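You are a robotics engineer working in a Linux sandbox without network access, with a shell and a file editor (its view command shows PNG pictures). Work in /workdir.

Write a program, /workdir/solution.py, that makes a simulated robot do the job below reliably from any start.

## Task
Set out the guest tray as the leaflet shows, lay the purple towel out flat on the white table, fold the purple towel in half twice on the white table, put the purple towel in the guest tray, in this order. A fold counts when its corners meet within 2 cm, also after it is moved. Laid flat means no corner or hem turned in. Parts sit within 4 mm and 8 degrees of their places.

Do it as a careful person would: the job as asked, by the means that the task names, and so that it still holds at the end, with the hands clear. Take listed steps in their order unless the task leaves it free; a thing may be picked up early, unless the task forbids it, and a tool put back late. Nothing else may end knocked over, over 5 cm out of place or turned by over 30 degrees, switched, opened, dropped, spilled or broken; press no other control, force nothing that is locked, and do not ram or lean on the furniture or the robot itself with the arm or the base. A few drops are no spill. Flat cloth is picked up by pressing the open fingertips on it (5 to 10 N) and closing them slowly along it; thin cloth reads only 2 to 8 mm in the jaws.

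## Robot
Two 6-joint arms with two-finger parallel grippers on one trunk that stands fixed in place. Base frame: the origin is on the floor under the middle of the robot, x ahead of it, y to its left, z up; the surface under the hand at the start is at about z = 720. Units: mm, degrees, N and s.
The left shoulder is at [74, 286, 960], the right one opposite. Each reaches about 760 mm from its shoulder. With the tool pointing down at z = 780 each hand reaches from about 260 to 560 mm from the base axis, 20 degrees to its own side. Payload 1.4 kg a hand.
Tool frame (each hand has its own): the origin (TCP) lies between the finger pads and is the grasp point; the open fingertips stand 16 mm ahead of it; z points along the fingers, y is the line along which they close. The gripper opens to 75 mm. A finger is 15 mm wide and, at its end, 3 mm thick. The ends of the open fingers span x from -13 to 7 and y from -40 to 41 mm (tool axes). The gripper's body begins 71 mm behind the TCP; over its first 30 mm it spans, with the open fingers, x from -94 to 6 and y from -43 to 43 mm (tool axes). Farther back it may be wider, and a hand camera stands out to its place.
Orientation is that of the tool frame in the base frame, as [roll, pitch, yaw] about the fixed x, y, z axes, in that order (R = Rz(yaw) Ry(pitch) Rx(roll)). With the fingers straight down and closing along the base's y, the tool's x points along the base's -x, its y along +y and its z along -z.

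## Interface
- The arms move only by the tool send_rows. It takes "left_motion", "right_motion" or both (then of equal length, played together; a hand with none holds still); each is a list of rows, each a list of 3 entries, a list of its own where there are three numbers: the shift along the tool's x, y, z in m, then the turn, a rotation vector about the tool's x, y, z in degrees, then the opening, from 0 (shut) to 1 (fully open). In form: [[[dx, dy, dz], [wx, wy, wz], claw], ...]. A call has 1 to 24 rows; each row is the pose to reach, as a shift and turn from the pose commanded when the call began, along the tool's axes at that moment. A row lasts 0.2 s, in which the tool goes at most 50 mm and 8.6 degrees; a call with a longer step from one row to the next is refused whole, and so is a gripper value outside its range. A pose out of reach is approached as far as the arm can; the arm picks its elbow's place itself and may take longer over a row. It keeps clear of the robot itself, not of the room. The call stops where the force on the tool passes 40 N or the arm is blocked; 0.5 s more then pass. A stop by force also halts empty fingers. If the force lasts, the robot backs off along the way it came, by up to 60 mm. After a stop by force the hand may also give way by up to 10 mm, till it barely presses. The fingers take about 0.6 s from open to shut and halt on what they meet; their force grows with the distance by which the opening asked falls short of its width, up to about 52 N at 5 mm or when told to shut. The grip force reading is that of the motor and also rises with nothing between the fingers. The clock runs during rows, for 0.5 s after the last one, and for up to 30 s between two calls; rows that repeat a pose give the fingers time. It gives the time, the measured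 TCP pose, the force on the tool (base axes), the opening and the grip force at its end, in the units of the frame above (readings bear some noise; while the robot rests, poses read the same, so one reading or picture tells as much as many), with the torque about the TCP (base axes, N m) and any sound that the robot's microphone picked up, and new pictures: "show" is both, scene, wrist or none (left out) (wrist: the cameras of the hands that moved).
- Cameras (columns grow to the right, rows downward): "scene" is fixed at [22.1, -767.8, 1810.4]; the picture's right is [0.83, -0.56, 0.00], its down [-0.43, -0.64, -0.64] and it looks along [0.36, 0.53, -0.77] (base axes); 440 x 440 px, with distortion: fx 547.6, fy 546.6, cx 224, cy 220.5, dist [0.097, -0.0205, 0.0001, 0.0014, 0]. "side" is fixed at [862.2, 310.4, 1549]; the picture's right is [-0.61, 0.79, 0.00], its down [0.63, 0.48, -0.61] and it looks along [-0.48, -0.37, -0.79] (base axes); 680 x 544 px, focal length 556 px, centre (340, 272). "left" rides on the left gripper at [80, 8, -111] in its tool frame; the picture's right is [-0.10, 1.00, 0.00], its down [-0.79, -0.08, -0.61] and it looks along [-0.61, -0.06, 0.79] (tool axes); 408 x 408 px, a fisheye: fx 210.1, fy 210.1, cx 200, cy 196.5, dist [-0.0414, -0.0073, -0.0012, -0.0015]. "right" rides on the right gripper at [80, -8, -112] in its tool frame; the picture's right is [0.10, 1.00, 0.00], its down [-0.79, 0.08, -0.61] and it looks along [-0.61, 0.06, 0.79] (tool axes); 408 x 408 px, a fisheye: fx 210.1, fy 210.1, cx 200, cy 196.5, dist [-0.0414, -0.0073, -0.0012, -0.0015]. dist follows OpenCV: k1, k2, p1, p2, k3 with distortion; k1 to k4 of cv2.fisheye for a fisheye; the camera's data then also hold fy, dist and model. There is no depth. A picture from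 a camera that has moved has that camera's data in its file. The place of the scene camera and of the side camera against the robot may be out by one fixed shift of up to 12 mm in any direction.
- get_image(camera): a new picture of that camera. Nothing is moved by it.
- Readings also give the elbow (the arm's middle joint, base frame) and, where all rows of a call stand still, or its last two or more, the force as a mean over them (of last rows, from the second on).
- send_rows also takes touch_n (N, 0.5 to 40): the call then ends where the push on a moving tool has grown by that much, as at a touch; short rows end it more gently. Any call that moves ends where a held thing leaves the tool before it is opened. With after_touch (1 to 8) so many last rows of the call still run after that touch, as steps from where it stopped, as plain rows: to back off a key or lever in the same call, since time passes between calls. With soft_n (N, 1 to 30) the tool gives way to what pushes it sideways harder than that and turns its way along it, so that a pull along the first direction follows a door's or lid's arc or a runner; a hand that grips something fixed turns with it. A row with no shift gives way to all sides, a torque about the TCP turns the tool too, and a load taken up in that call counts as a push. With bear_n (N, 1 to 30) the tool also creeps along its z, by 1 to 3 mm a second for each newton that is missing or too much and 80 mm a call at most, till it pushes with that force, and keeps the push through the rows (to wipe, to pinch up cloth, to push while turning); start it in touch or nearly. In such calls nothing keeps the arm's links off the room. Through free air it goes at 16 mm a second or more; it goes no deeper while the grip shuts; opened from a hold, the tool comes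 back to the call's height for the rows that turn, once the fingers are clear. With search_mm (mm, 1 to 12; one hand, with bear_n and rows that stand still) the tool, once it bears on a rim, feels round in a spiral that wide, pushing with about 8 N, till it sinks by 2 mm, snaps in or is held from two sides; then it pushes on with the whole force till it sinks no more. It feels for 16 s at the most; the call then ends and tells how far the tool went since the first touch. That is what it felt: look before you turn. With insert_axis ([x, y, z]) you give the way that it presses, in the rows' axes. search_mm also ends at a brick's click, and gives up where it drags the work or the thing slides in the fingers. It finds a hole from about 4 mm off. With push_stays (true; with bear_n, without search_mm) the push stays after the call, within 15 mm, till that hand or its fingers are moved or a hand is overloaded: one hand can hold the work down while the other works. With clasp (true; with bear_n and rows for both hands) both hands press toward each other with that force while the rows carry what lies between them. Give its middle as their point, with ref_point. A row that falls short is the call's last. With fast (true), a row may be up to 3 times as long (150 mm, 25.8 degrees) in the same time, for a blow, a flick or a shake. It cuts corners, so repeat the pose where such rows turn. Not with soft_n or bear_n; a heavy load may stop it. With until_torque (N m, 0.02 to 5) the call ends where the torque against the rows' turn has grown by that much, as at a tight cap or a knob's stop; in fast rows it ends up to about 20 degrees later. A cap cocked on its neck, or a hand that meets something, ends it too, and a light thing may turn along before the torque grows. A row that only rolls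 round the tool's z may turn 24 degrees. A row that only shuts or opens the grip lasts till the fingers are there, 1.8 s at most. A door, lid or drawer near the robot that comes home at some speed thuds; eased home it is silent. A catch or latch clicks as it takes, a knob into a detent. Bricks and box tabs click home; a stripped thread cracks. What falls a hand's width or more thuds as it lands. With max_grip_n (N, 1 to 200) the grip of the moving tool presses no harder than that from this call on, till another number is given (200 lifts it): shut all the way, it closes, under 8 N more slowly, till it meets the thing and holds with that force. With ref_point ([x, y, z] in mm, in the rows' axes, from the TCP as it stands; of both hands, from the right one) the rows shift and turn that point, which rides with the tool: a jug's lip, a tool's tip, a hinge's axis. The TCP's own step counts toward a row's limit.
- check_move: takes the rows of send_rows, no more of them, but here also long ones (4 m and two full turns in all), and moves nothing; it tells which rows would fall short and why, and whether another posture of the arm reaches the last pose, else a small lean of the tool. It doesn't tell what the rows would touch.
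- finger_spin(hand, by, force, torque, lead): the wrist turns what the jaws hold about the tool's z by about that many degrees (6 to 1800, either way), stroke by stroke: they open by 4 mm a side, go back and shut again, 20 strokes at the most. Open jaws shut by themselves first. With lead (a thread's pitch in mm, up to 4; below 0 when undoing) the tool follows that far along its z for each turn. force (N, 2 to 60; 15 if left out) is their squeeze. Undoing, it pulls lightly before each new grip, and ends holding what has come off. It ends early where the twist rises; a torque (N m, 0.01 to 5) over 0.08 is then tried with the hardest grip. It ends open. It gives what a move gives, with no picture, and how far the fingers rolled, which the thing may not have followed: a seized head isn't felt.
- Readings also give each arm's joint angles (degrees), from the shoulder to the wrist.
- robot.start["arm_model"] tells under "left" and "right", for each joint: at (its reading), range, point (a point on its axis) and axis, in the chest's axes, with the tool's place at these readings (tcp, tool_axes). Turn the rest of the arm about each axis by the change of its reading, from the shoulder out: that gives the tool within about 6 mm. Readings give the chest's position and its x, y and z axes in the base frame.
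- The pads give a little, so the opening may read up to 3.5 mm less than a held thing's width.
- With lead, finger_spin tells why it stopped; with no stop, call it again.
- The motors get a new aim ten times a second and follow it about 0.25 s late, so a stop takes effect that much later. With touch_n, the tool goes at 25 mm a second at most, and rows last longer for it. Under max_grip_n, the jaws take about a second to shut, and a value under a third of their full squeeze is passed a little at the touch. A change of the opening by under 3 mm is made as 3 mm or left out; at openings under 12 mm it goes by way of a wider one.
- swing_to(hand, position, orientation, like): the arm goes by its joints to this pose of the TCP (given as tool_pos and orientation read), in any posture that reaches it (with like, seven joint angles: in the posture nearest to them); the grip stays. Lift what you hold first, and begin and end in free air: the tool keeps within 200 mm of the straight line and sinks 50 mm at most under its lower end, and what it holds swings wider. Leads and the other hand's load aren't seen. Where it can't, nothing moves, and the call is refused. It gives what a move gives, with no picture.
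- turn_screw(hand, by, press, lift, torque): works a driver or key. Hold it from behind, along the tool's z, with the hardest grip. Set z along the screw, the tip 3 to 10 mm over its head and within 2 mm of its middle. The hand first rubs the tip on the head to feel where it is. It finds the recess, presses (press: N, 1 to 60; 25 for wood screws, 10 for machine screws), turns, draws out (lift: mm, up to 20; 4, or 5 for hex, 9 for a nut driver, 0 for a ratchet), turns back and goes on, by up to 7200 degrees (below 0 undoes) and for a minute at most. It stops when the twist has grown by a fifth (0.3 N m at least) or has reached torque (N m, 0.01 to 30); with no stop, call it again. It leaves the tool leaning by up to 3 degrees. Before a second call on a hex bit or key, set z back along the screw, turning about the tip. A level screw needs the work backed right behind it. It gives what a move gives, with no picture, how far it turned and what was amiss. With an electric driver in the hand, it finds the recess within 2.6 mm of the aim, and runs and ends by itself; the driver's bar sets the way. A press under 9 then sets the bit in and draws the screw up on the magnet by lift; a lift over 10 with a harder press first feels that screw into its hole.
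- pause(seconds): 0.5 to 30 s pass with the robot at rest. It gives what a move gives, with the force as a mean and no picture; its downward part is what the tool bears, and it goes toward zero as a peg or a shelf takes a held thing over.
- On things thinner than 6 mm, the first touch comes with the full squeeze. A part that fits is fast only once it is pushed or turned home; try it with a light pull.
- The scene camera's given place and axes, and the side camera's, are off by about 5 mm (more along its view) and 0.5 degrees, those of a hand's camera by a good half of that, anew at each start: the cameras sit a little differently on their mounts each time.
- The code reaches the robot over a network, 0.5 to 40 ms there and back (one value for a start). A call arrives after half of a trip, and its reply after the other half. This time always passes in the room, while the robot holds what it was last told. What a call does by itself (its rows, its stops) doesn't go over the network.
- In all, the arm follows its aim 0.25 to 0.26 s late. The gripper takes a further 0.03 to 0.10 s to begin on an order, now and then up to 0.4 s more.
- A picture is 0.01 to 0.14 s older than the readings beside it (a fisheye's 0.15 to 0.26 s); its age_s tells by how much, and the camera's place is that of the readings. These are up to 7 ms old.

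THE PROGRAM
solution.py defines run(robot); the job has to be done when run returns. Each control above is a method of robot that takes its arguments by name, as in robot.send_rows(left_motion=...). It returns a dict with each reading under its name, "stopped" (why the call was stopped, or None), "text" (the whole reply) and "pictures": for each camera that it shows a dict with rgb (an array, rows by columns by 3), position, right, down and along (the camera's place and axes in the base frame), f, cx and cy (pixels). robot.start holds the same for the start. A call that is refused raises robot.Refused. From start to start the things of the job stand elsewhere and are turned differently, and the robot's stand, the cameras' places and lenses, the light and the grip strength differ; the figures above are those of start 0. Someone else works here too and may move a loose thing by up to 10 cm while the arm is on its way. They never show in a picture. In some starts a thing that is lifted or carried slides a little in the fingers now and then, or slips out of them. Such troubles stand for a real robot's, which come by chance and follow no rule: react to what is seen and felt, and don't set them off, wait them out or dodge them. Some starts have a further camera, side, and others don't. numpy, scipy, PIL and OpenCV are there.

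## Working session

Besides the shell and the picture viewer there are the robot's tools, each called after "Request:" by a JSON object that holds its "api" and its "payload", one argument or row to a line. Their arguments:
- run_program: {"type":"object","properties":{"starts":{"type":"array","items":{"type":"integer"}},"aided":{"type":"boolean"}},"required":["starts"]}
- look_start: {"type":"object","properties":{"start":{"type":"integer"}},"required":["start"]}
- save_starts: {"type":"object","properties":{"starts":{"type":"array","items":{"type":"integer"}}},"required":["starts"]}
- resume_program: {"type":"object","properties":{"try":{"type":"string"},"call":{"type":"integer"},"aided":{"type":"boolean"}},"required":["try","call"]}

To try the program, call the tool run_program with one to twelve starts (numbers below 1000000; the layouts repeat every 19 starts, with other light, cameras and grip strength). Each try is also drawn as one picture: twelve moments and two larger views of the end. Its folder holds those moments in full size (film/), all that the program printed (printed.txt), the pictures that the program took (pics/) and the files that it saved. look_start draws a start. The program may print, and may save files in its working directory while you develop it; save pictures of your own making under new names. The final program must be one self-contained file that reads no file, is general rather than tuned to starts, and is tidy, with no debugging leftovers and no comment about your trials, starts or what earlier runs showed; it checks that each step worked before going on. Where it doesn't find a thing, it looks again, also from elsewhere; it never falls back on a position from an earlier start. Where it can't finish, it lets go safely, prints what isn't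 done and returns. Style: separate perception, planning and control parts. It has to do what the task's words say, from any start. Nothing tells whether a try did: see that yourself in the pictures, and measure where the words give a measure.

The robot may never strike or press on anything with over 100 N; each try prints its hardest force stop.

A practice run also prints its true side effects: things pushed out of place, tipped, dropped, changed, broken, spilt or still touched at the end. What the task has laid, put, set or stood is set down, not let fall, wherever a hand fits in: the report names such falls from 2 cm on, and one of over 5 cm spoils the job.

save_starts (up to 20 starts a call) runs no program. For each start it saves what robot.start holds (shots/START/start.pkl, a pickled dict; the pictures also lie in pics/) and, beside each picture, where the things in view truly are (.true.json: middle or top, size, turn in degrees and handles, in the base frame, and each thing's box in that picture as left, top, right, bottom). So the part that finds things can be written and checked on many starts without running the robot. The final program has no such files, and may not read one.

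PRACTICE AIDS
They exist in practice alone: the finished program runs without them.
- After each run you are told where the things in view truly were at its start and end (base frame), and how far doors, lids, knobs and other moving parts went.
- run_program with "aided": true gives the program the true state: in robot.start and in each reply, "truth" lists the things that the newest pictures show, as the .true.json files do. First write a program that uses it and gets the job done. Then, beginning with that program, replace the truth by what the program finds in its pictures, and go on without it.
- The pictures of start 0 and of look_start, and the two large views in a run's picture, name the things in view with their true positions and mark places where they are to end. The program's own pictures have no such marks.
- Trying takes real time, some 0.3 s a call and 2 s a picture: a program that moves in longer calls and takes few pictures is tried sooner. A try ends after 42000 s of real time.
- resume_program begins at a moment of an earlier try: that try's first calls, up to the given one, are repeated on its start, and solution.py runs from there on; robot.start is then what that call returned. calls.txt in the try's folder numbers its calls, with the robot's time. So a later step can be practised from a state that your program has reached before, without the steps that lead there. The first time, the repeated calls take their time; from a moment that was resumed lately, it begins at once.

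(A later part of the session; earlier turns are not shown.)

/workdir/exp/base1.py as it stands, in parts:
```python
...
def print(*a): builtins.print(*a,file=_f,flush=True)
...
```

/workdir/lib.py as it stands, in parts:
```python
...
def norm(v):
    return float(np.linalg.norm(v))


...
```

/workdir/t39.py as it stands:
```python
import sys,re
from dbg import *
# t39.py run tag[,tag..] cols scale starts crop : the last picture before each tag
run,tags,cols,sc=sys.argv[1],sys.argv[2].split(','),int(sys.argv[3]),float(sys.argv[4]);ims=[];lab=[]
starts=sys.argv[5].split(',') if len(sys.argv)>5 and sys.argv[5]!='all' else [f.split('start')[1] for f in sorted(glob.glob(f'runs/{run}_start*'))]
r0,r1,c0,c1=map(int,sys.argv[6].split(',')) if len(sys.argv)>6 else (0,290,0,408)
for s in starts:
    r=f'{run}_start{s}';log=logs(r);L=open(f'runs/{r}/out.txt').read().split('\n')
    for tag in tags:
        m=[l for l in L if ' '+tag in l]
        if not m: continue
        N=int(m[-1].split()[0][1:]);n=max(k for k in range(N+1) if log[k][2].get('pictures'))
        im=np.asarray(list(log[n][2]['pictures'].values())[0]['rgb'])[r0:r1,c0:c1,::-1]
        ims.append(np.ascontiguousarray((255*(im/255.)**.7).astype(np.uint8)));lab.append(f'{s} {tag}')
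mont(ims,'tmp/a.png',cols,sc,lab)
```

Request:
{"api": "run_program", "payload": {
  "starts": [2,3,7,9,16,0,5,15,1,12,17,18],
  "aided": true
}}

```text
start 2: the program ran to its end; ended at 202 s after 133 calls; force stops 0; side effects: none; picture: runs/021_start2/film.png
truly, at the start (base frame, mm): small shampoo bottle middle [415.0, -435.0, 770.0], turned -83.0 degrees; small conditioner bottle middle [488.0, -356.0, 770.0], turned -94.0 degrees; small body wash bottle middle [480.0, -435.0, 770.0], turned -97.0 degrees; small lotion bottle middle [415.0, -365.0, 770.0], turned -97.0 degrees; china soap dish middle [325.0, -373.0, 736.0], turned -88.0 degrees; guest soap middle [240.0, -445.0, 739.0], turned -92.0 degrees; cotton pad jar middle [354.0, -460.0, 756.0], turned -68.0 degrees; wooden jar lid middle [228.0, -370.0, 737.0], turned -88.0 degrees; purple towel middle [569.0, 234.0, 733.0], its own corners [[618.0, 57.0, 727.0], [711.0, 312.0, 723.0], [489.0, 411.0, 725.0], [426.0, 160.0, 723.0]], 54% lying open; white table top [565.0, -310.0, 720.0], turned -90.0 degrees; guest tray top [355.0, -105.0, 734.0], turned -90.0 degrees; bamboo guest tray middle [355.0, -162.0, 741.0], turned -90.0 degrees; green work board middle [345.0, -240.0, 724.0], turned -90.0 degrees
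truly, at the end (base frame, mm): small shampoo bottle middle [415.0, -435.0, 770.0], turned -83.0 degrees; small conditioner bottle middle [488.0, -356.0, 770.0], turned -94.0 degrees; small body wash bottle middle [480.0, -435.0, 770.0], turned -97.0 degrees; small lotion bottle middle [415.0, -365.0, 770.0], turned -97.0 degrees; china soap dish middle [325.0, -373.0, 736.0], turned -88.0 degrees; guest soap middle [240.0, -445.0, 739.0], turned -92.0 degrees; cotton pad jar middle [354.0, -460.0, 756.0], turned -68.0 degrees; wooden jar lid middle [228.0, -370.0, 737.0], turned -88.0 degrees; purple towel middle [335.0, -85.0, 750.0], its own corners [[250.0, -137.0, 773.0], [265.0, -125.0, 737.0], [230.0, -139.0, 749.0], [238.0, -143.0, 760.0]], 26% lying open; white table top [565.0, -310.0, 720.0], turned -90.0 degrees; guest tray top [355.0, -105.0, 734.0], turned -90.0 degrees; bamboo guest tray middle [355.0, -162.0, 741.0], turned -90.0 degrees; green work board middle [345.0, -240.0, 724.0], turned -90.0 degrees

start 3: the program ran to its end; ended at 212 s after 144 calls; force stops 0; side effects: none; picture: runs/021_start3/film.png
truly, at the start (base frame, mm): small shampoo bottle middle [415.0, -535.0, 770.0], turned -83.0 degrees; small conditioner bottle middle [472.0, -473.0, 770.0], turned -117.0 degrees; small body wash bottle middle [494.0, -548.0, 770.0], turned 58.0 degrees; small lotion bottle middle [415.0, -465.0, 770.0], turned -97.0 degrees; china soap dish middle [325.0, -473.0, 736.0], turned -88.0 degrees; guest soap middle [240.0, -545.0, 739.0], turned -92.0 degrees; cotton pad jar middle [308.0, -548.0, 756.0], turned 90.0 degrees; wooden jar lid middle [228.0, -470.0, 737.0], turned -88.0 degrees; purple towel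 middle [564.0, 101.0, 733.0], its own corners [[630.0, -70.0, 727.0], [698.0, 193.0, 723.0], [467.0, 269.0, 725.0], [429.0, 14.0, 723.0]], 54% lying open; white table top [565.0, -410.0, 720.0], turned -90.0 degrees; guest tray top [355.0, -205.0, 734.0], turned -90.0 degrees; bamboo guest tray middle [355.0, -262.0, 741.0], turned -90.0 degrees; green work board middle [345.0, -340.0, 724.0], turned -90.0 degrees
truly, at the end (base frame, mm): small shampoo bottle middle [415.0, -535.0, 770.0], turned -83.0 degrees; small conditioner bottle middle [472.0, -473.0, 770.0], turned -117.0 degrees; small body wash bottle middle [494.0, -548.0, 770.0], turned 58.0 degrees; small lotion bottle middle [415.0, -465.0, 770.0], turned -97.0 degrees; china soap dish middle [325.0, -473.0, 736.0], turned -88.0 degrees; guest soap middle [240.0, -545.0, 739.0], turned -92.0 degrees; cotton pad jar middle [308.0, -548.0, 756.0], turned 90.0 degrees; wooden jar lid middle [228.0, -470.0, 737.0], turned -88.0 degrees; purple towel middle [345.0, -219.0, 749.0], its own corners [[259.0, -282.0, 757.0], [254.0, -280.0, 737.0], [257.0, -292.0, 742.0], [249.0, -288.0, 749.0]], 25% lying open; white table top [565.0, -410.0, 720.0], turned -90.0 degrees; guest tray top [355.0, -205.0, 734.0], turned -90.0 degrees; bamboo guest tray middle [355.0, -262.0, 741.0], turned -90.0 degrees; green work board middle [345.0, -340.0, 724.0], turned -90.0 degrees; guest tray leaflet middle [680.0, -424.0, 853.0], turned -94.0 degrees

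start 7: the program ran to its end; ended at 209 s after 140 calls; force stops 0; side effects: none; picture: runs/021_start7/film.png
truly, at the start (base frame, mm): small shampoo bottle middle [402.0, -365.0, 770.0], turned -173.0 degrees; small conditioner bottle middle [480.0, -265.0, 770.0], turned -84.0 degrees; small body wash bottle middle [480.0, -335.0, 770.0], turned -97.0 degrees; small lotion bottle middle [415.0, -265.0, 770.0], turned -97.0 degrees; china soap dish middle [325.0, -273.0, 736.0], turned -88.0 degrees; guest soap middle [240.0, -345.0, 739.0], turned -92.0 degrees; cotton pad jar middle [337.0, -353.0, 756.0], turned -90.0 degrees; wooden jar lid middle [228.0, -270.0, 737.0], turned -88.0 degrees; purple towel middle [464.0, 329.0, 733.0], its own corners [[498.0, 149.0, 727.0], [612.0, 396.0, 723.0], [398.0, 512.0, 725.0], [316.0, 268.0, 723.0]], 54% lying open; white table top [565.0, -210.0, 720.0], turned -90.0 degrees; guest tray top [355.0, -5.0, 734.0], turned -90.0 degrees; bamboo guest tray middle [355.0, -62.0, 741.0], turned -90.0 degrees; green work board middle [345.0, -140.0, 724.0], turned -90.0 degrees
truly, at the end (base frame, mm): small shampoo bottle middle [402.0, -365.0, 770.0], turned -173.0 degrees; small conditioner bottle middle [480.0, -265.0, 770.0], turned -84.0 degrees; small body wash bottle middle [480.0, -335.0, 770.0], turned -97.0 degrees; small lotion bottle middle [415.0, -265.0, 770.0], turned -97.0 degrees; china soap dish middle [325.0, -273.0, 736.0], turned -88.0 degrees; guest soap middle [240.0, -345.0, 739.0], turned -92.0 degrees; cotton pad jar middle [337.0, -353.0, 756.0], turned -90.0 degrees; wooden jar lid middle [228.0, -270.0, 737.0], turned -88.0 degrees; purple towel middle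 [334.0, -2.0, 749.0], its own corners [[233.0, -54.0, 756.0], [246.0, -59.0, 737.0], [238.0, -66.0, 741.0], [234.0, -71.0, 746.0]], 25% lying open; white table top [565.0, -210.0, 720.0], turned -90.0 degrees; guest tray top [355.0, -5.0, 734.0], turned -90.0 degrees; bamboo guest tray middle [355.0, -62.0, 741.0], turned -90.0 degrees; green work board middle [345.0, -140.0, 724.0], turned -90.0 degrees; guest tray leaflet middle [671.0, -221.0, 853.0], turned -104.0 degrees

start 9: the program ran to its end; ended at 196 s after 133 calls; force stops 0; side effects: none; picture: runs/021_start9/film.png
truly, at the start (base frame, mm): small shampoo bottle middle [515.0, -335.0, 770.0], turned -83.0 degrees; small conditioner bottle middle [580.0, -265.0, 770.0], turned -84.0 degrees; small body wash bottle middle [580.0, -335.0, 770.0], turned -97.0 degrees; small lotion bottle middle [515.0, -265.0, 770.0], turned -97.0 degrees; china soap dish middle [425.0, -273.0, 736.0], turned -88.0 degrees; guest soap middle [367.0, -366.0, 739.0], turned 102.0 degrees; cotton pad jar middle [437.0, -353.0, 756.0], turned -90.0 degrees; wooden jar lid middle [328.0, -270.0, 737.0], turned -88.0 degrees; purple towel middle [586.0, 359.0, 733.0], its own corners [[662.0, 192.0, 727.0], [714.0, 458.0, 723.0], [479.0, 522.0, 725.0], [456.0, 265.0, 723.0]], 54% lying open; guest tray top [455.0, -5.0, 734.0], turned -90.0 degrees; bamboo guest tray middle [455.0, -62.0, 741.0], turned -90.0 degrees; green work board middle [445.0, -140.0, 724.0], turned -90.0 degrees
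truly, at the end (base frame, mm): small shampoo bottle middle [515.0, -335.0, 770.0], turned -83.0 degrees; small conditioner bottle middle [580.0, -265.0, 770.0], turned -84.0 degrees; small body wash bottle middle [580.0, -335.0, 770.0], turned -97.0 degrees; small lotion bottle middle [515.0, -265.0, 770.0], turned -97.0 degrees; china soap dish middle [425.0, -273.0, 736.0], turned -88.0 degrees; guest soap middle [367.0, -366.0, 739.0], turned 102.0 degrees; cotton pad jar middle [437.0, -353.0, 756.0], turned -90.0 degrees; wooden jar lid middle [328.0, -270.0, 737.0], turned -88.0 degrees; purple towel middle [441.0, 1.0, 747.0], its own corners [[333.0, -39.0, 763.0], [368.0, -46.0, 736.0], [347.0, -60.0, 742.0], [335.0, -62.0, 746.0]], 28% lying open; white table top [665.0, -210.0, 720.0], turned -90.0 degrees; guest tray top [455.0, -5.0, 734.0], turned -90.0 degrees; bamboo guest tray middle [455.0, -62.0, 741.0], turned -90.0 degrees; green work board middle [445.0, -140.0, 724.0], turned -90.0 degrees; guest tray leaflet middle [742.0, -105.0, 853.0], turned -89.0 degrees

start 16: the program ran to its end; ended at 192 s after 126 calls; force stops 0; side effects: none; picture: runs/021_start16/film.png
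truly, at the start (base frame, mm): small shampoo bottle middle [415.0, -335.0, 770.0], turned -83.0 degrees; small conditioner bottle middle [494.0, -282.0, 770.0], turned -4.0 degrees; small body wash bottle middle [480.0, -335.0, 770.0], turned -97.0 degrees; small lotion bottle middle [415.0, -265.0, 770.0], turned -97.0 degrees; china soap dish middle [325.0, -273.0, 736.0], turned -88.0 degrees; guest soap middle [240.0, -345.0, 739.0], turned -92.0 degrees; cotton pad jar middle [337.0, -353.0, 756.0], turned -90.0 degrees; wooden jar lid middle [228.0, -270.0, 737.0], turned -88.0 degrees; purple towel middle [537.0, 313.0, 733.0], its own corners [[638.0, 160.0, 727.0], [647.0, 431.0, 723.0], [405.0, 456.0, 725.0], [424.0, 199.0, 723.0]], 55% lying open; white table top [565.0, -210.0, 720.0], turned -90.0 degrees; guest tray top [355.0, -5.0, 734.0], turned -90.0 degrees; bamboo guest tray middle [355.0, -62.0, 741.0], turned -90.0 degrees; green work board middle [345.0, -140.0, 724.0], turned -90.0 degrees
truly, at the end (base frame, mm): small shampoo bottle middle [415.0, -335.0, 770.0], turned -83.0 degrees; small conditioner bottle middle [494.0, -282.0, 770.0], turned -4.0 degrees; small body wash bottle middle [480.0, -335.0, 770.0], turned -97.0 degrees; small lotion bottle middle [415.0, -265.0, 770.0], turned -97.0 degrees; china soap dish middle [325.0, -273.0, 736.0], turned -88.0 degrees; guest soap middle [240.0, -345.0, 739.0], turned -92.0 degrees; cotton pad jar middle [337.0, -353.0, 756.0], turned -90.0 degrees; wooden jar lid middle [228.0, -270.0, 737.0], turned -88.0 degrees; purple towel middle [345.0, -15.0, 747.0], its own corners [[253.0, -80.0, 762.0], [248.0, -84.0, 737.0], [261.0, -88.0, 743.0], [260.0, -91.0, 749.0]], 26% lying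 open; white table top [565.0, -210.0, 720.0], turned -90.0 degrees; guest tray top [355.0, -5.0, 734.0], turned -90.0 degrees; bamboo guest tray middle [355.0, -62.0, 741.0], turned -90.0 degrees; green work board middle [345.0, -140.0, 724.0], turned -90.0 degrees; guest tray leaflet middle [700.0, -156.0, 853.0], turned -93.0 degrees

start 0: the program ran to its end; ended at 183 s after 122 calls; force stops 0; side effects: none; picture: runs/021_start0/film.png
truly, at the start (base frame, mm): small shampoo bottle middle [465.0, -385.0, 770.0], turned -83.0 degrees; small conditioner bottle middle [530.0, -315.0, 770.0], turned -84.0 degrees; small body wash bottle middle [530.0, -385.0, 770.0], turned -97.0 degrees; small lotion bottle middle [465.0, -315.0, 770.0], turned -97.0 degrees; china soap dish middle [375.0, -323.0, 736.0], turned -88.0 degrees; guest soap middle [290.0, -395.0, 739.0], turned -92.0 degrees; cotton pad jar middle [387.0, -403.0, 756.0], turned -90.0 degrees; wooden jar lid middle [278.0, -320.0, 737.0], turned -88.0 degrees; purple towel middle [584.0, 277.0, 733.0], its own corners [[713.0, 147.0, 727.0], [669.0, 414.0, 723.0], [427.0, 391.0, 725.0], [495.0, 143.0, 723.0]], 53% lying open; white table top [615.0, -260.0, 720.0], turned -90.0 degrees; guest tray top [405.0, -55.0, 734.0], turned -90.0 degrees; green work board middle [395.0, -190.0, 724.0], turned -90.0 degrees; bamboo guest tray middle [405.0, -112.0, 741.0], turned -90.0 degrees; guest tray leaflet middle [755.0, -262.0, 853.0], turned -97.0 degrees
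truly, at the end (base frame, mm): small shampoo bottle middle [465.0, -385.0, 770.0], turned -83.0 degrees; small conditioner bottle middle [530.0, -315.0, 770.0], turned -84.0 degrees; small body wash bottle middle [530.0, -385.0, 770.0], turned -97.0 degrees; small lotion bottle middle [465.0, -315.0, 770.0], turned -97.0 degrees; china soap dish middle [375.0, -323.0, 736.0], turned -88.0 degrees; guest soap middle [290.0, -395.0, 739.0], turned -92.0 degrees; cotton pad jar middle [387.0, -403.0, 756.0], turned -90.0 degrees; wooden jar lid middle [278.0, -320.0, 737.0], turned -88.0 degrees; purple towel middle [389.0, -47.0, 747.0], its own corners [[290.0, -101.0, 766.0], [312.0, -90.0, 736.0], [297.0, -113.0, 737.0], [286.0, -114.0, 737.0]], 27% lying open; white table top [615.0, -260.0, 720.0], turned -90.0 degrees; guest tray top [405.0, -55.0, 734.0], turned -90.0 degrees; bamboo guest tray middle [405.0, -112.0, 741.0], turned -90.0 degrees; green work board middle [395.0, -190.0, 724.0], turned -90.0 degrees

start 5: the program ran to its end; ended at 201 s after 134 calls; force stops 0; side effects: none; picture: runs/021_start5/film.png
truly, at the start (base frame, mm): small shampoo bottle middle [412.0, -472.0, 770.0], turned -106.0 degrees; small conditioner bottle middle [480.0, -415.0, 770.0], turned -84.0 degrees; small body wash bottle middle [480.0, -485.0, 770.0], turned -97.0 degrees; small lotion bottle middle [415.0, -415.0, 770.0], turned -97.0 degrees; china soap dish middle [325.0, -423.0, 736.0], turned -88.0 degrees; guest soap middle [240.0, -495.0, 739.0], turned -92.0 degrees; cotton pad jar middle [337.0, -503.0, 756.0], turned -90.0 degrees; wooden jar lid middle [228.0, -420.0, 737.0], turned -88.0 degrees; purple towel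 middle [529.0, 171.0, 733.0], its own corners [[549.0, -11.0, 727.0], [681.0, 226.0, 723.0], [477.0, 358.0, 725.0], [376.0, 121.0, 723.0]], 54% lying open; white table top [565.0, -360.0, 720.0], turned -90.0 degrees; guest tray top [355.0, -155.0, 734.0], turned -90.0 degrees; green work board middle [345.0, -290.0, 724.0], turned -90.0 degrees; bamboo guest tray middle [355.0, -212.0, 741.0], turned -90.0 degrees; guest tray leaflet middle [673.0, -268.0, 853.0], turned -99.0 degrees
truly, at the end (base frame, mm): small shampoo bottle middle [412.0, -472.0, 770.0], turned -106.0 degrees; small conditioner bottle middle [480.0, -415.0, 770.0], turned -84.0 degrees; small body wash bottle middle [480.0, -485.0, 770.0], turned -97.0 degrees; small lotion bottle middle [415.0, -415.0, 770.0], turned -97.0 degrees; china soap dish middle [325.0, -423.0, 736.0], turned -88.0 degrees; guest soap middle [240.0, -495.0, 739.0], turned -92.0 degrees; cotton pad jar middle [337.0, -503.0, 756.0], turned -90.0 degrees; wooden jar lid middle [228.0, -420.0, 737.0], turned -88.0 degrees; purple towel middle [308.0, -127.0, 755.0], its own corners [[241.0, -215.0, 744.0], [210.0, -47.0, 730.0], [258.0, -40.0, 734.0], [266.0, -189.0, 737.0]], 28% lying open; white table top [565.0, -360.0, 720.0], turned -90.0 degrees; guest tray top [355.0, -155.0, 734.0], turned -90.0 degrees; bamboo guest tray middle [355.0, -212.0, 741.0], turned -90.0 degrees; green work board middle [345.0, -290.0, 724.0], turned -90.0 degrees; guest tray leaflet middle [673.0, -268.0, 853.0], turned -99.0 degrees

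start 15: the program ran to its end; ended at 194 s after 129 calls; force stops 0; side effects: none; picture: runs/021_start15/film.png
truly, at the start (base frame, mm): small shampoo bottle middle [465.0, -485.0, 770.0], turned -83.0 degrees; small conditioner bottle middle [536.0, -403.0, 770.0], turned 105.0 degrees; small body wash bottle middle [531.0, -505.0, 770.0], turned 138.0 degrees; small lotion bottle middle [448.0, -434.0, 770.0], turned -6.0 degrees; china soap dish middle [375.0, -423.0, 736.0], turned -88.0 degrees; guest soap middle [290.0, -495.0, 739.0], turned -92.0 degrees; cotton pad jar middle [387.0, -503.0, 756.0], turned -90.0 degrees; wooden jar lid middle [278.0, -420.0, 737.0], turned -88.0 degrees; purple towel middle [588.0, 177.0, 733.0], its own corners [[658.0, 8.0, 727.0], [719.0, 272.0, 723.0], [486.0, 343.0, 725.0], [455.0, 87.0, 723.0]], 54% lying open; white table top [615.0, -360.0, 720.0], turned -90.0 degrees; guest tray top [405.0, -155.0, 734.0], turned -90.0 degrees; bamboo guest tray middle [405.0, -212.0, 741.0], turned -90.0 degrees; green work board middle [395.0, -290.0, 724.0], turned -90.0 degrees
truly, at the end (base frame, mm): small shampoo bottle middle [465.0, -485.0, 770.0], turned -83.0 degrees; small conditioner bottle middle [536.0, -403.0, 770.0], turned 105.0 degrees; small body wash bottle middle [531.0, -505.0, 770.0], turned 138.0 degrees; small lotion bottle middle [448.0, -434.0, 770.0], turned -6.0 degrees; china soap dish middle [375.0, -423.0, 736.0], turned -88.0 degrees; guest soap middle [290.0, -495.0, 739.0], turned -92.0 degrees; cotton pad jar middle [387.0, -503.0, 756.0], turned -90.0 degrees; wooden jar lid middle [278.0, -420.0, 737.0], turned -88.0 degrees; purple towel middle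 [391.0, -154.0, 749.0], its own corners [[288.0, -205.0, 757.0], [319.0, -209.0, 737.0], [308.0, -232.0, 743.0], [291.0, -205.0, 749.0]], 26% lying open; white table top [615.0, -360.0, 720.0], turned -90.0 degrees; guest tray top [405.0, -155.0, 734.0], turned -90.0 degrees; bamboo guest tray middle [405.0, -212.0, 741.0], turned -90.0 degrees; green work board middle [395.0, -290.0, 724.0], turned -90.0 degrees; guest tray leaflet middle [736.0, -355.0, 853.0], turned -75.0 degrees

start 1: the program ran to its end; ended at 213 s after 140 calls; force stops 0; side effects: none; picture: runs/021_start1/film.png
truly, at the start (base frame, mm): small shampoo bottle middle [420.0, -409.0, 770.0], turned 45.0 degrees; small conditioner bottle middle [495.0, -301.0, 770.0], turned 177.0 degrees; small body wash bottle middle [480.0, -385.0, 770.0], turned -97.0 degrees; small lotion bottle middle [396.0, -299.0, 770.0], turned -4.0 degrees; china soap dish middle [325.0, -323.0, 736.0], turned -88.0 degrees; guest soap middle [240.0, -395.0, 739.0], turned -92.0 degrees; cotton pad jar middle [337.0, -403.0, 756.0], turned -90.0 degrees; wooden jar lid middle [228.0, -320.0, 737.0], turned -88.0 degrees; purple towel middle [547.0, 276.0, 733.0], its own corners [[581.0, 96.0, 727.0], [695.0, 342.0, 723.0], [482.0, 459.0, 725.0], [399.0, 215.0, 723.0]], 54% lying open; white table top [565.0, -260.0, 720.0], turned -90.0 degrees; guest tray top [355.0, -55.0, 734.0], turned -90.0 degrees; bamboo guest tray middle [355.0, -112.0, 741.0], turned -90.0 degrees; green work board middle [345.0, -190.0, 724.0], turned -90.0 degrees; guest tray leaflet middle [648.0, -135.0, 853.0], turned -89.0 degrees
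truly, at the end (base frame, mm): small shampoo bottle middle [420.0, -409.0, 770.0], turned 45.0 degrees; small conditioner bottle middle [495.0, -301.0, 770.0], turned 177.0 degrees; small body wash bottle middle [480.0, -385.0, 770.0], turned -97.0 degrees; small lotion bottle middle [396.0, -299.0, 770.0], turned -4.0 degrees; china soap dish middle [325.0, -323.0, 736.0], turned -88.0 degrees; guest soap middle [240.0, -395.0, 739.0], turned -92.0 degrees; cotton pad jar middle [337.0, -403.0, 756.0], turned -90.0 degrees; wooden jar lid middle [228.0, -320.0, 737.0], turned -88.0 degrees; purple towel middle [342.0, -53.0, 747.0], its own corners [[230.0, -97.0, 759.0], [261.0, -89.0, 737.0], [241.0, -105.0, 745.0], [239.0, -109.0, 751.0]], 26% lying open; white table top [565.0, -260.0, 720.0], turned -90.0 degrees; guest tray top [355.0, -55.0, 734.0], turned -90.0 degrees; bamboo guest tray middle [355.0, -112.0, 741.0], turned -90.0 degrees; green work board middle [345.0, -190.0, 724.0], turned -90.0 degrees; guest tray leaflet middle [648.0, -135.0, 853.0], turned -89.0 degrees

start 12: the program ran to its end; ended at 199 s after 135 calls; force stops 0; side effects: none; picture: runs/021_start12/film.png
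truly, at the start (base frame, mm): small shampoo bottle middle [407.0, -429.0, 770.0], turned -24.0 degrees; small conditioner bottle middle [475.0, -351.0, 770.0], turned 54.0 degrees; small body wash bottle middle [480.0, -435.0, 770.0], turned -97.0 degrees; small lotion bottle middle [415.0, -365.0, 770.0], turned -97.0 degrees; china soap dish middle [325.0, -373.0, 736.0], turned -88.0 degrees; guest soap middle [240.0, -445.0, 739.0], turned -92.0 degrees; cotton pad jar middle [337.0, -453.0, 756.0], turned -90.0 degrees; wooden jar lid middle [228.0, -370.0, 737.0], turned -88.0 degrees; purple towel middle [529.0, 217.0, 733.0], its own corners [[585.0, 42.0, 727.0], [668.0, 300.0, 723.0], [442.0, 391.0, 725.0], [389.0, 138.0, 723.0]], 54% lying open; white table top [565.0, -310.0, 720.0], turned -90.0 degrees; guest tray top [355.0, -105.0, 734.0], turned -90.0 degrees; bamboo guest tray middle [355.0, -162.0, 741.0], turned -90.0 degrees; green work board middle [345.0, -240.0, 724.0], turned -90.0 degrees
truly, at the end (base frame, mm): small shampoo bottle middle [407.0, -429.0, 770.0], turned -24.0 degrees; small conditioner bottle middle [475.0, -351.0, 770.0], turned 54.0 degrees; small body wash bottle middle [480.0, -435.0, 770.0], turned -97.0 degrees; small lotion bottle middle [415.0, -365.0, 770.0], turned -97.0 degrees; china soap dish middle [325.0, -373.0, 736.0], turned -88.0 degrees; guest soap middle [240.0, -445.0, 739.0], turned -92.0 degrees; cotton pad jar middle [337.0, -453.0, 756.0], turned -90.0 degrees; wooden jar lid middle [228.0, -370.0, 737.0], turned -88.0 degrees; purple towel middle [334.0, -117.0, 749.0], its own corners [[234.0, -185.0, 755.0], [245.0, -171.0, 737.0], [247.0, -191.0, 737.0], [241.0, -190.0, 745.0]],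 26% lying open; white table top [565.0, -310.0, 720.0], turned -90.0 degrees; guest tray top [355.0, -105.0, 734.0], turned -90.0 degrees; bamboo guest tray middle [355.0, -162.0, 741.0], turned -90.0 degrees; green work board middle [345.0, -240.0, 724.0], turned -90.0 degrees; guest tray leaflet middle [651.0, -344.0, 853.0], turned -91.0 degrees

start 17: the program ran to its end; ended at 201 s after 136 calls; force stops 0; side effects: none; picture: runs/021_start17/film.png
truly, at the start (base frame, mm): small shampoo bottle middle [415.0, -485.0, 770.0], turned -83.0 degrees; small conditioner bottle middle [480.0, -415.0, 770.0], turned -84.0 degrees; small body wash bottle middle [461.0, -468.0, 770.0], turned 93.0 degrees; small lotion bottle middle [415.0, -415.0, 770.0], turned -97.0 degrees; china soap dish middle [325.0, -423.0, 736.0], turned -88.0 degrees; guest soap middle [262.0, -506.0, 739.0], turned 169.0 degrees; cotton pad jar middle [337.0, -503.0, 756.0], turned -90.0 degrees; wooden jar lid middle [228.0, -420.0, 737.0], turned -88.0 degrees; purple towel middle [559.0, 180.0, 733.0], its own corners [[576.0, -3.0, 727.0], [712.0, 232.0, 723.0], [511.0, 368.0, 725.0], [406.0, 132.0, 723.0]], 54% lying open; white table top [565.0, -360.0, 720.0], turned -90.0 degrees; guest tray top [355.0, -155.0, 734.0], turned -90.0 degrees; green work board middle [345.0, -290.0, 724.0], turned -90.0 degrees; bamboo guest tray middle [355.0, -212.0, 741.0], turned -90.0 degrees; guest tray leaflet middle [698.0, -356.0, 853.0], turned -74.0 degrees
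truly, at the end (base frame, mm): small shampoo bottle middle [415.0, -485.0, 770.0], turned -83.0 degrees; small conditioner bottle middle [480.0, -415.0, 770.0], turned -84.0 degrees; small body wash bottle middle [461.0, -468.0, 770.0], turned 93.0 degrees; small lotion bottle middle [415.0, -415.0, 770.0], turned -97.0 degrees; china soap dish middle [325.0, -423.0, 736.0], turned -88.0 degrees; guest soap middle [262.0, -506.0, 739.0], turned 169.0 degrees; cotton pad jar middle [337.0, -503.0, 756.0], turned -90.0 degrees; wooden jar lid middle [228.0, -420.0, 737.0], turned -88.0 degrees; purple towel middle [335.0, -146.0, 750.0], its own corners [[240.0, -186.0, 757.0], [234.0, -202.0, 737.0], [237.0, -213.0, 740.0], [234.0, -194.0, 749.0]], 26% lying open; white table top [565.0, -360.0, 720.0], turned -90.0 degrees; guest tray top [355.0, -155.0, 734.0], turned -90.0 degrees; bamboo guest tray middle [355.0, -212.0, 741.0], turned -90.0 degrees; green work board middle [345.0, -290.0, 724.0], turned -90.0 degrees

start 18: the program ran to its end; ended at 205 s after 138 calls; force stops 0; side effects: none; picture: runs/021_start18/film.png
truly, at the start (base frame, mm): small shampoo bottle middle [428.0, -343.0, 770.0], turned 45.0 degrees; small conditioner bottle middle [480.0, -265.0, 770.0], turned -84.0 degrees; small body wash bottle middle [491.0, -368.0, 770.0], turned 47.0 degrees; small lotion bottle middle [415.0, -265.0, 770.0], turned -97.0 degrees; china soap dish middle [325.0, -273.0, 736.0], turned -88.0 degrees; guest soap middle [272.0, -354.0, 739.0], turned -6.0 degrees; cotton pad jar middle [337.0, -353.0, 756.0], turned -90.0 degrees; wooden jar lid middle [228.0, -270.0, 737.0], turned -88.0 degrees; purple towel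 middle [481.0, 336.0, 733.0], its own corners [[573.0, 177.0, 727.0], [598.0, 447.0, 723.0], [358.0, 486.0, 725.0], [362.0, 228.0, 723.0]], 53% lying open; white table top [565.0, -210.0, 720.0], turned -90.0 degrees; guest tray top [355.0, -5.0, 734.0], turned -90.0 degrees; bamboo guest tray middle [355.0, -62.0, 741.0], turned -90.0 degrees; green work board middle [345.0, -140.0, 724.0], turned -90.0 degrees; guest tray leaflet middle [646.0, -248.0, 853.0], turned -88.0 degrees
truly, at the end (base frame, mm): small shampoo bottle middle [428.0, -343.0, 770.0], turned 45.0 degrees; small conditioner bottle middle [480.0, -265.0, 770.0], turned -84.0 degrees; small body wash bottle middle [491.0, -368.0, 770.0], turned 47.0 degrees; small lotion bottle middle [415.0, -265.0, 770.0], turned -97.0 degrees; china soap dish middle [325.0, -273.0, 736.0], turned -88.0 degrees; guest soap middle [272.0, -354.0, 739.0], turned -6.0 degrees; cotton pad jar middle [337.0, -353.0, 756.0], turned -90.0 degrees; wooden jar lid middle [228.0, -270.0, 737.0], turned -88.0 degrees; purple towel middle [352.0, 12.0, 753.0], its own corners [[259.0, -42.0, 761.0], [251.0, -49.0, 737.0], [264.0, -50.0, 760.0], [262.0, -10.0, 761.0]], 23% lying open; white table top [565.0, -210.0, 720.0], turned -90.0 degrees; guest tray top [355.0, -5.0, 734.0], turned -90.0 degrees; bamboo guest tray middle [355.0, -62.0, 741.0], turned -90.0 degrees; green work board middle [345.0, -140.0, 724.0], turned -90.0 degrees; guest tray leaflet middle [646.0, -248.0, 853.0], turned -88.0 degrees
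```

```bash
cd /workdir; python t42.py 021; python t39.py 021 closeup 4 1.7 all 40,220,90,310
```

```text
(u hemward, v outward, z)
(10,0,14,0,8)  2 F[-4,14,6|-2,12,15]745 T[-4,14,6|-2,11,14]740 F[-1,6,6|-1,-5,12|-11,-22,26]=30 E[35,14,12|27,18,23|15,12,36]=38 w 7.7/3.4 6.2/8.9 13.4
(10,12,40,20,20)  3 F[4,-1,6|5,16,16]745 T[5,0,5|4,15,16]742 F[3,3,6|3,-2,16|-3,-10,24]=14 E[-3,12,5|5,8,12|-5,2,20]=12 w 3.7/7.1 8.7/8.7 16.1
(10,24,55,-15,8)  7 F[5,-13,5|-2,5,16]746 T[6,-11,4|-2,4,16]742 F[7,-8,5|10,-3,10|14,-25,20]=29 E[8,7,4|12,12,9|13,-5,19]=17 w 3.5/2.7 8.6/7.8 16.8
(20,0,40,-15,20)  0 F[-2,12,5|3,11,14]739 T[-1,12,6|5,12,14]739 F[-3,11,4|1,19,8|11,-22,26]=42 E[15,23,1|26,24,1|22,11,30]=35 w 4.1/2.9 6.7/7.0 12.8
(20,12,55,0,20)  9 F[4,-5,4|0,9,15]746 T[5,-5,4|1,9,14]742 F[4,-4,5|14,-6,9|22,-36,14]=42 E[21,14,6|33,16,10|35,-7,27]=37 w 8.2/3.4 4.2/8.2 13.2
(20,24,14,20,8) 16 F[-1,-14,7|-2,13,13]758 T[0,-14,7|-6,4,12]752 F[0,-11,6|3,-3,12|12,-24,29]=27 E[-13,4,6|-12,7,12|-5,-4,25]=14 w 4.0/2.9 6.1/8.5 16.2
(35,0,55,20,20) 15 F[-2,14,6|-2,14,14]740 T[-2,14,6|-2,13,13]739 F[-3,14,7|7,-8,11|9,-14,17]=30 E[11,23,6|28,-4,12|31,-4,20]=34 w 4.3/2.9 7.3/3.9 11.1
(35,12,14,-15,20)  1 F[-2,1,7|-4,12,11]737 T[-2,2,7|-4,8,9]737 F[-2,3,7|2,-2,12|11,-21,15]=27 E[20,16,8|22,20,14|31,8,22]=32 w 4.1/3.0 7.8/8.9 14.1
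(35,24,40,0,8)  5 F[4,-8,6|9,20,13]757 T[4,-6,6|8,19,12]754 F[4,-6,6|10,-19,11|5,-23,25]=24 E[-48,-7,4|-56,142,7|-31,168,14]=176 w 6.7/2.6 6.4/7.2 9.9
(50,0,40,20,8) 12 F[0,11,5|-1,18,10]737 T[0,11,5|-6,10,14]738 F[-2,11,5|2,6,11|8,1,24]=14 E[-2,20,0|4,19,8|11,14,18]=20 w 7.8/3.0 8.5/9.9 17.5
(50,12,55,0,8) 17 F[4,-4,3|5,18,12]754 T[5,-3,3|4,15,11]751 F[5,-3,3|-5,-23,12|-5,-30,20]=30 E[-3,11,3|0,-8,12|-6,-16,20]=27 w 6.7/3.1 8.5/8.6 16.0
(50,24,26,0,20) 18 F[2,-22,6|-39,45,4]765 T[1,-23,6|-34,40,3]768 F[3,-20,6|-36,-56,22|7,-35,30]=67 E[-13,1,23|-11,-39,24|-8,-7,24]=41 w 3.8/3.8 4.5/7.0 17.0
```

View /workdir/tmp/a.png

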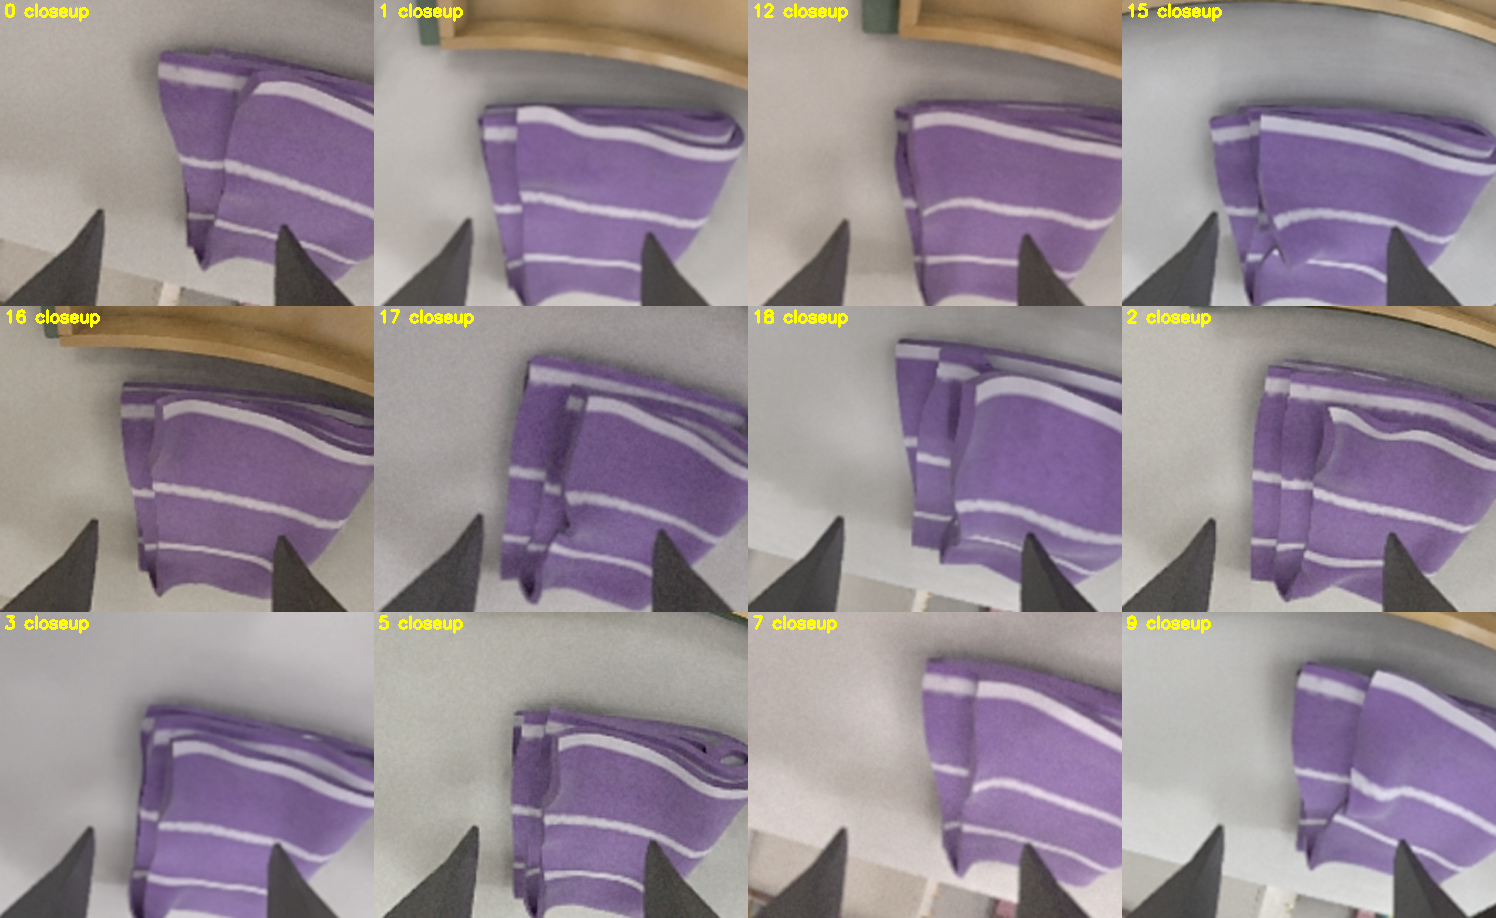

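```bash
cd /workdir && for s in 12 18 7 16 3 17 1 2 9 0 15 5; do echo $s $(grep -E "pressed|pinched| held | over | down " runs/021_start$s/out.txt | tail -5 | cut -d' ' -f4- | sed -e 's/TRUE.*//') $(grep -c "left the tool" runs/021_start$s/out.txt); done; python t39.py 021 held,over,down,END 8 0.48 12,7,16,3,1,2,9,0,15,5 60,300,0,408
```

```text
12 pressed [416,196,729] [-2,1,12] | pinched [427,186,731] [-1,0,10] 17.5 | held [433,186,738] 17.0 over [247,-120,943] 15.9 down [377,-124,758] 15.9 [-2,2,1] 0
18 pressed [396,295,730] [0,2,10] | pinched [397,287,730] [-1,-1,10] 17.0 | held [398,288,735] 16.3 over [247,-2,939] 15.7 down [389,-1,757] 15.7 [-2,2,0] 0
7 pressed [369,312,729] [0,1,8] | pinched [369,305,728] [-1,-1,9] 16.8 | held [370,305,733] 16.4 over [247,17,941] 15.6 down [376,12,756] 15.6 [-2,1,2] 0
16 #115 t=174.1 stopped in row 6 (left hand): the held thing left the tool; the commanded pose is now the pinched [408,279,729] [0,-1,12] 16.2 | held [409,281,732] 15.8 over [248,-22,939] 15.1 down [378,-22,756] 15.1 [-3,2,2] 1
3 pressed [418,178,731] [-5,2,16] | pinched [435,170,734] [0,-1,5] 16.1 | held [441,168,742] 15.8 over [247,-220,944] 14.9 down [380,-225,761] 14.9 [-1,1,2] 0
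17 pressed [407,170,731] [-3,3,13] | pinched [423,159,732] [-3,0,6] 16.0 | held [430,155,740] 15.8 over [248,-151,943] 15.1 down [374,-151,757] 15.1 [-2,3,1] 0
1 pressed [380,241,726] [0,0,9] | pinched [381,232,727] [-1,-1,11] 14.1 | held [382,233,732] 14.1 over [250,-37,940] 12.9 down [388,-40,754] 12.9 [-2,2,1] 0
2 pressed [413,199,727] [0,1,8] | pinched [416,190,726] [0,-1,9] 13.4 | held [419,190,732] 13.1 over [250,-101,941] 12.4 down [376,-104,755] 12.4 [-1,0,2] 0
9 pressed [405,308,730] [-2,1,11] | pinched [415,298,731] [-1,-1,10] 13.2 | held [421,300,736] 12.6 over [348,1,941] 12.0 down [484,0,755] 12.0 [-3,2,0] 0
0 pressed [393,263,729] [-1,0,10] | pinched [398,255,729] [-1,-1,9] 12.8 | held [400,255,735] 12.2 over [298,-37,939] 11.3 down [438,-34,755] 11.3 [-3,2,0] 0
15 pressed [421,167,732] [-4,2,12] | pinched [439,155,734] [-1,0,7] 11.1 | held [446,153,746] 10.6 over [298,-169,943] 9.7 down [436,-173,760] 9.5 [-4,4,2] 0
5 pressed [392,184,728] [-1,1,12] | pinched [407,171,731] [-2,0,8] 9.9 | held [414,169,738] 9.6 over [249,-153,943] 8.7 down [374,-154,756] 8.7 [0,-1,0] 0
```

View /workdir/tmp/a.png

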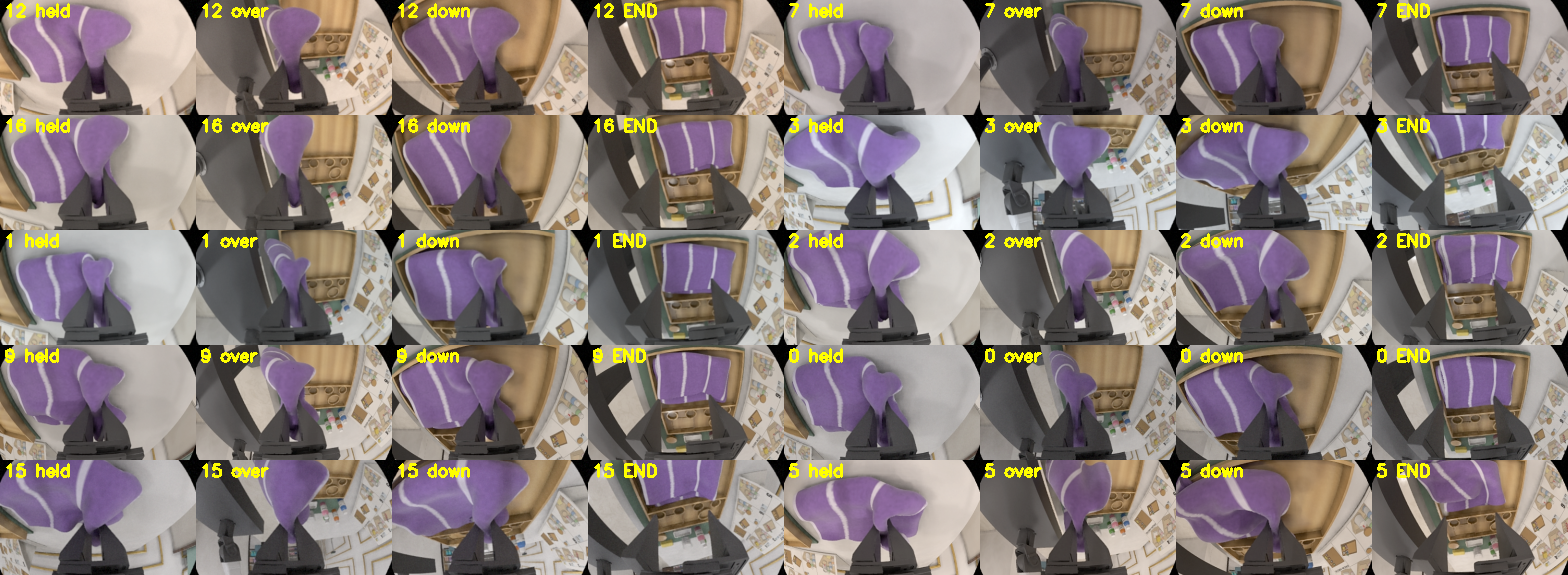

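```bash
cd /workdir && cat > t43.py <<'E'
import sys,re,glob,numpy as np
for s in sys.argv[2].split(','):
    L=open(f'runs/{sys.argv[1]}_start{s}/out.txt').read().split('\n')
    f2=[l for l in L if 'TOWEL FOLD2' in l][0];C=np.array(eval(re.search(r'(\[\[.*?\]\])',f2)[1]))
    sv=[l for l in L if ' survey ' in l][-1];S=np.array(eval(re.search(r'(\[\[.*?\]\])',sv)[1]))
    p=np.array(eval(re.search(r'(\[.*?\])',[l for l in L if ' pressed ' in l][-1])[1]));pl=[l for l in L if ' pinched ' in l][-1]
    h=[l for l in L if ' held ' in l and 'TRUE' in l][-1];H=np.array(eval(re.search(r'(\[\[.*?\]\])',h)[1]))
    print(s,'w',pl.split()[-2],'hem est-true',(S[0]-C[1,:2]).tolist(),'len',np.linalg.norm(S[1]-S[0]).round(),np.linalg.norm(S[2]-S[3]).round(),'tip-c1',(p-C[1]).tolist(),'corners moved',(H-C)[:,1].tolist())
E
python t43.py 021 12,18,7,16,3,17,1,2,9,0,15,5; python t39.py 021 FOLD2 6 0.9 12,18,7,16,3,17,1,2,9,0,15,5 20,240,90,370
```

```text
12 w 17.5 hem est-true [3, -11] len 208.0 215.0 tip-c1 [-66, 153, 6] corners moved [16, 16, 16, 16]
18 w 17.0 hem est-true [-10, 13] len 184.0 207.0 tip-c1 [-80, 148, 7] corners moved [38, 20, 19, 27]
7 w 16.8 hem est-true [-3, 4] len 196.0 202.0 tip-c1 [-104, 142, 6] corners moved [14, 13, 14, 15]
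16 w 16.2 hem est-true [-19, -11] len 206.0 194.0 tip-c1 [-64, 151, 5] corners moved [29, 23, 24, 27]
3 w 16.1 hem est-true [-2, -4] len 205.0 206.0 tip-c1 [-38, 162, 8] corners moved [22, 16, 16, 17]
17 w 16.0 hem est-true [-6, 12] len 187.0 203.0 tip-c1 [-59, 162, 8] corners moved [13, 7, 7, 9]
1 w 14.1 hem est-true [-23, -15] len 213.0 204.0 tip-c1 [-99, 149, 3] corners moved [6, 5, 5, 6]
2 w 13.4 hem est-true [4, 18] len 194.0 216.0 tip-c1 [-51, 167, 4] corners moved [22, 18, 19, 20]
9 w 13.2 hem est-true [-6, 0] len 211.0 208.0 tip-c1 [-81, 158, 7] corners moved [17, 16, 15, 16]
0 w 12.8 hem est-true [16, 11] len 202.0 202.0 tip-c1 [-87, 154, 6] corners moved [14, 10, 10, 10]
15 w 11.1 hem est-true [-17, -10] len 207.0 211.0 tip-c1 [-48, 155, 9] corners moved [7, 8, 7, 7]
5 w 9.9 hem est-true [-12, -11] len 207.0 196.0 tip-c1 [-81, 157, 5] corners moved [3, -1, 0, 2]
```

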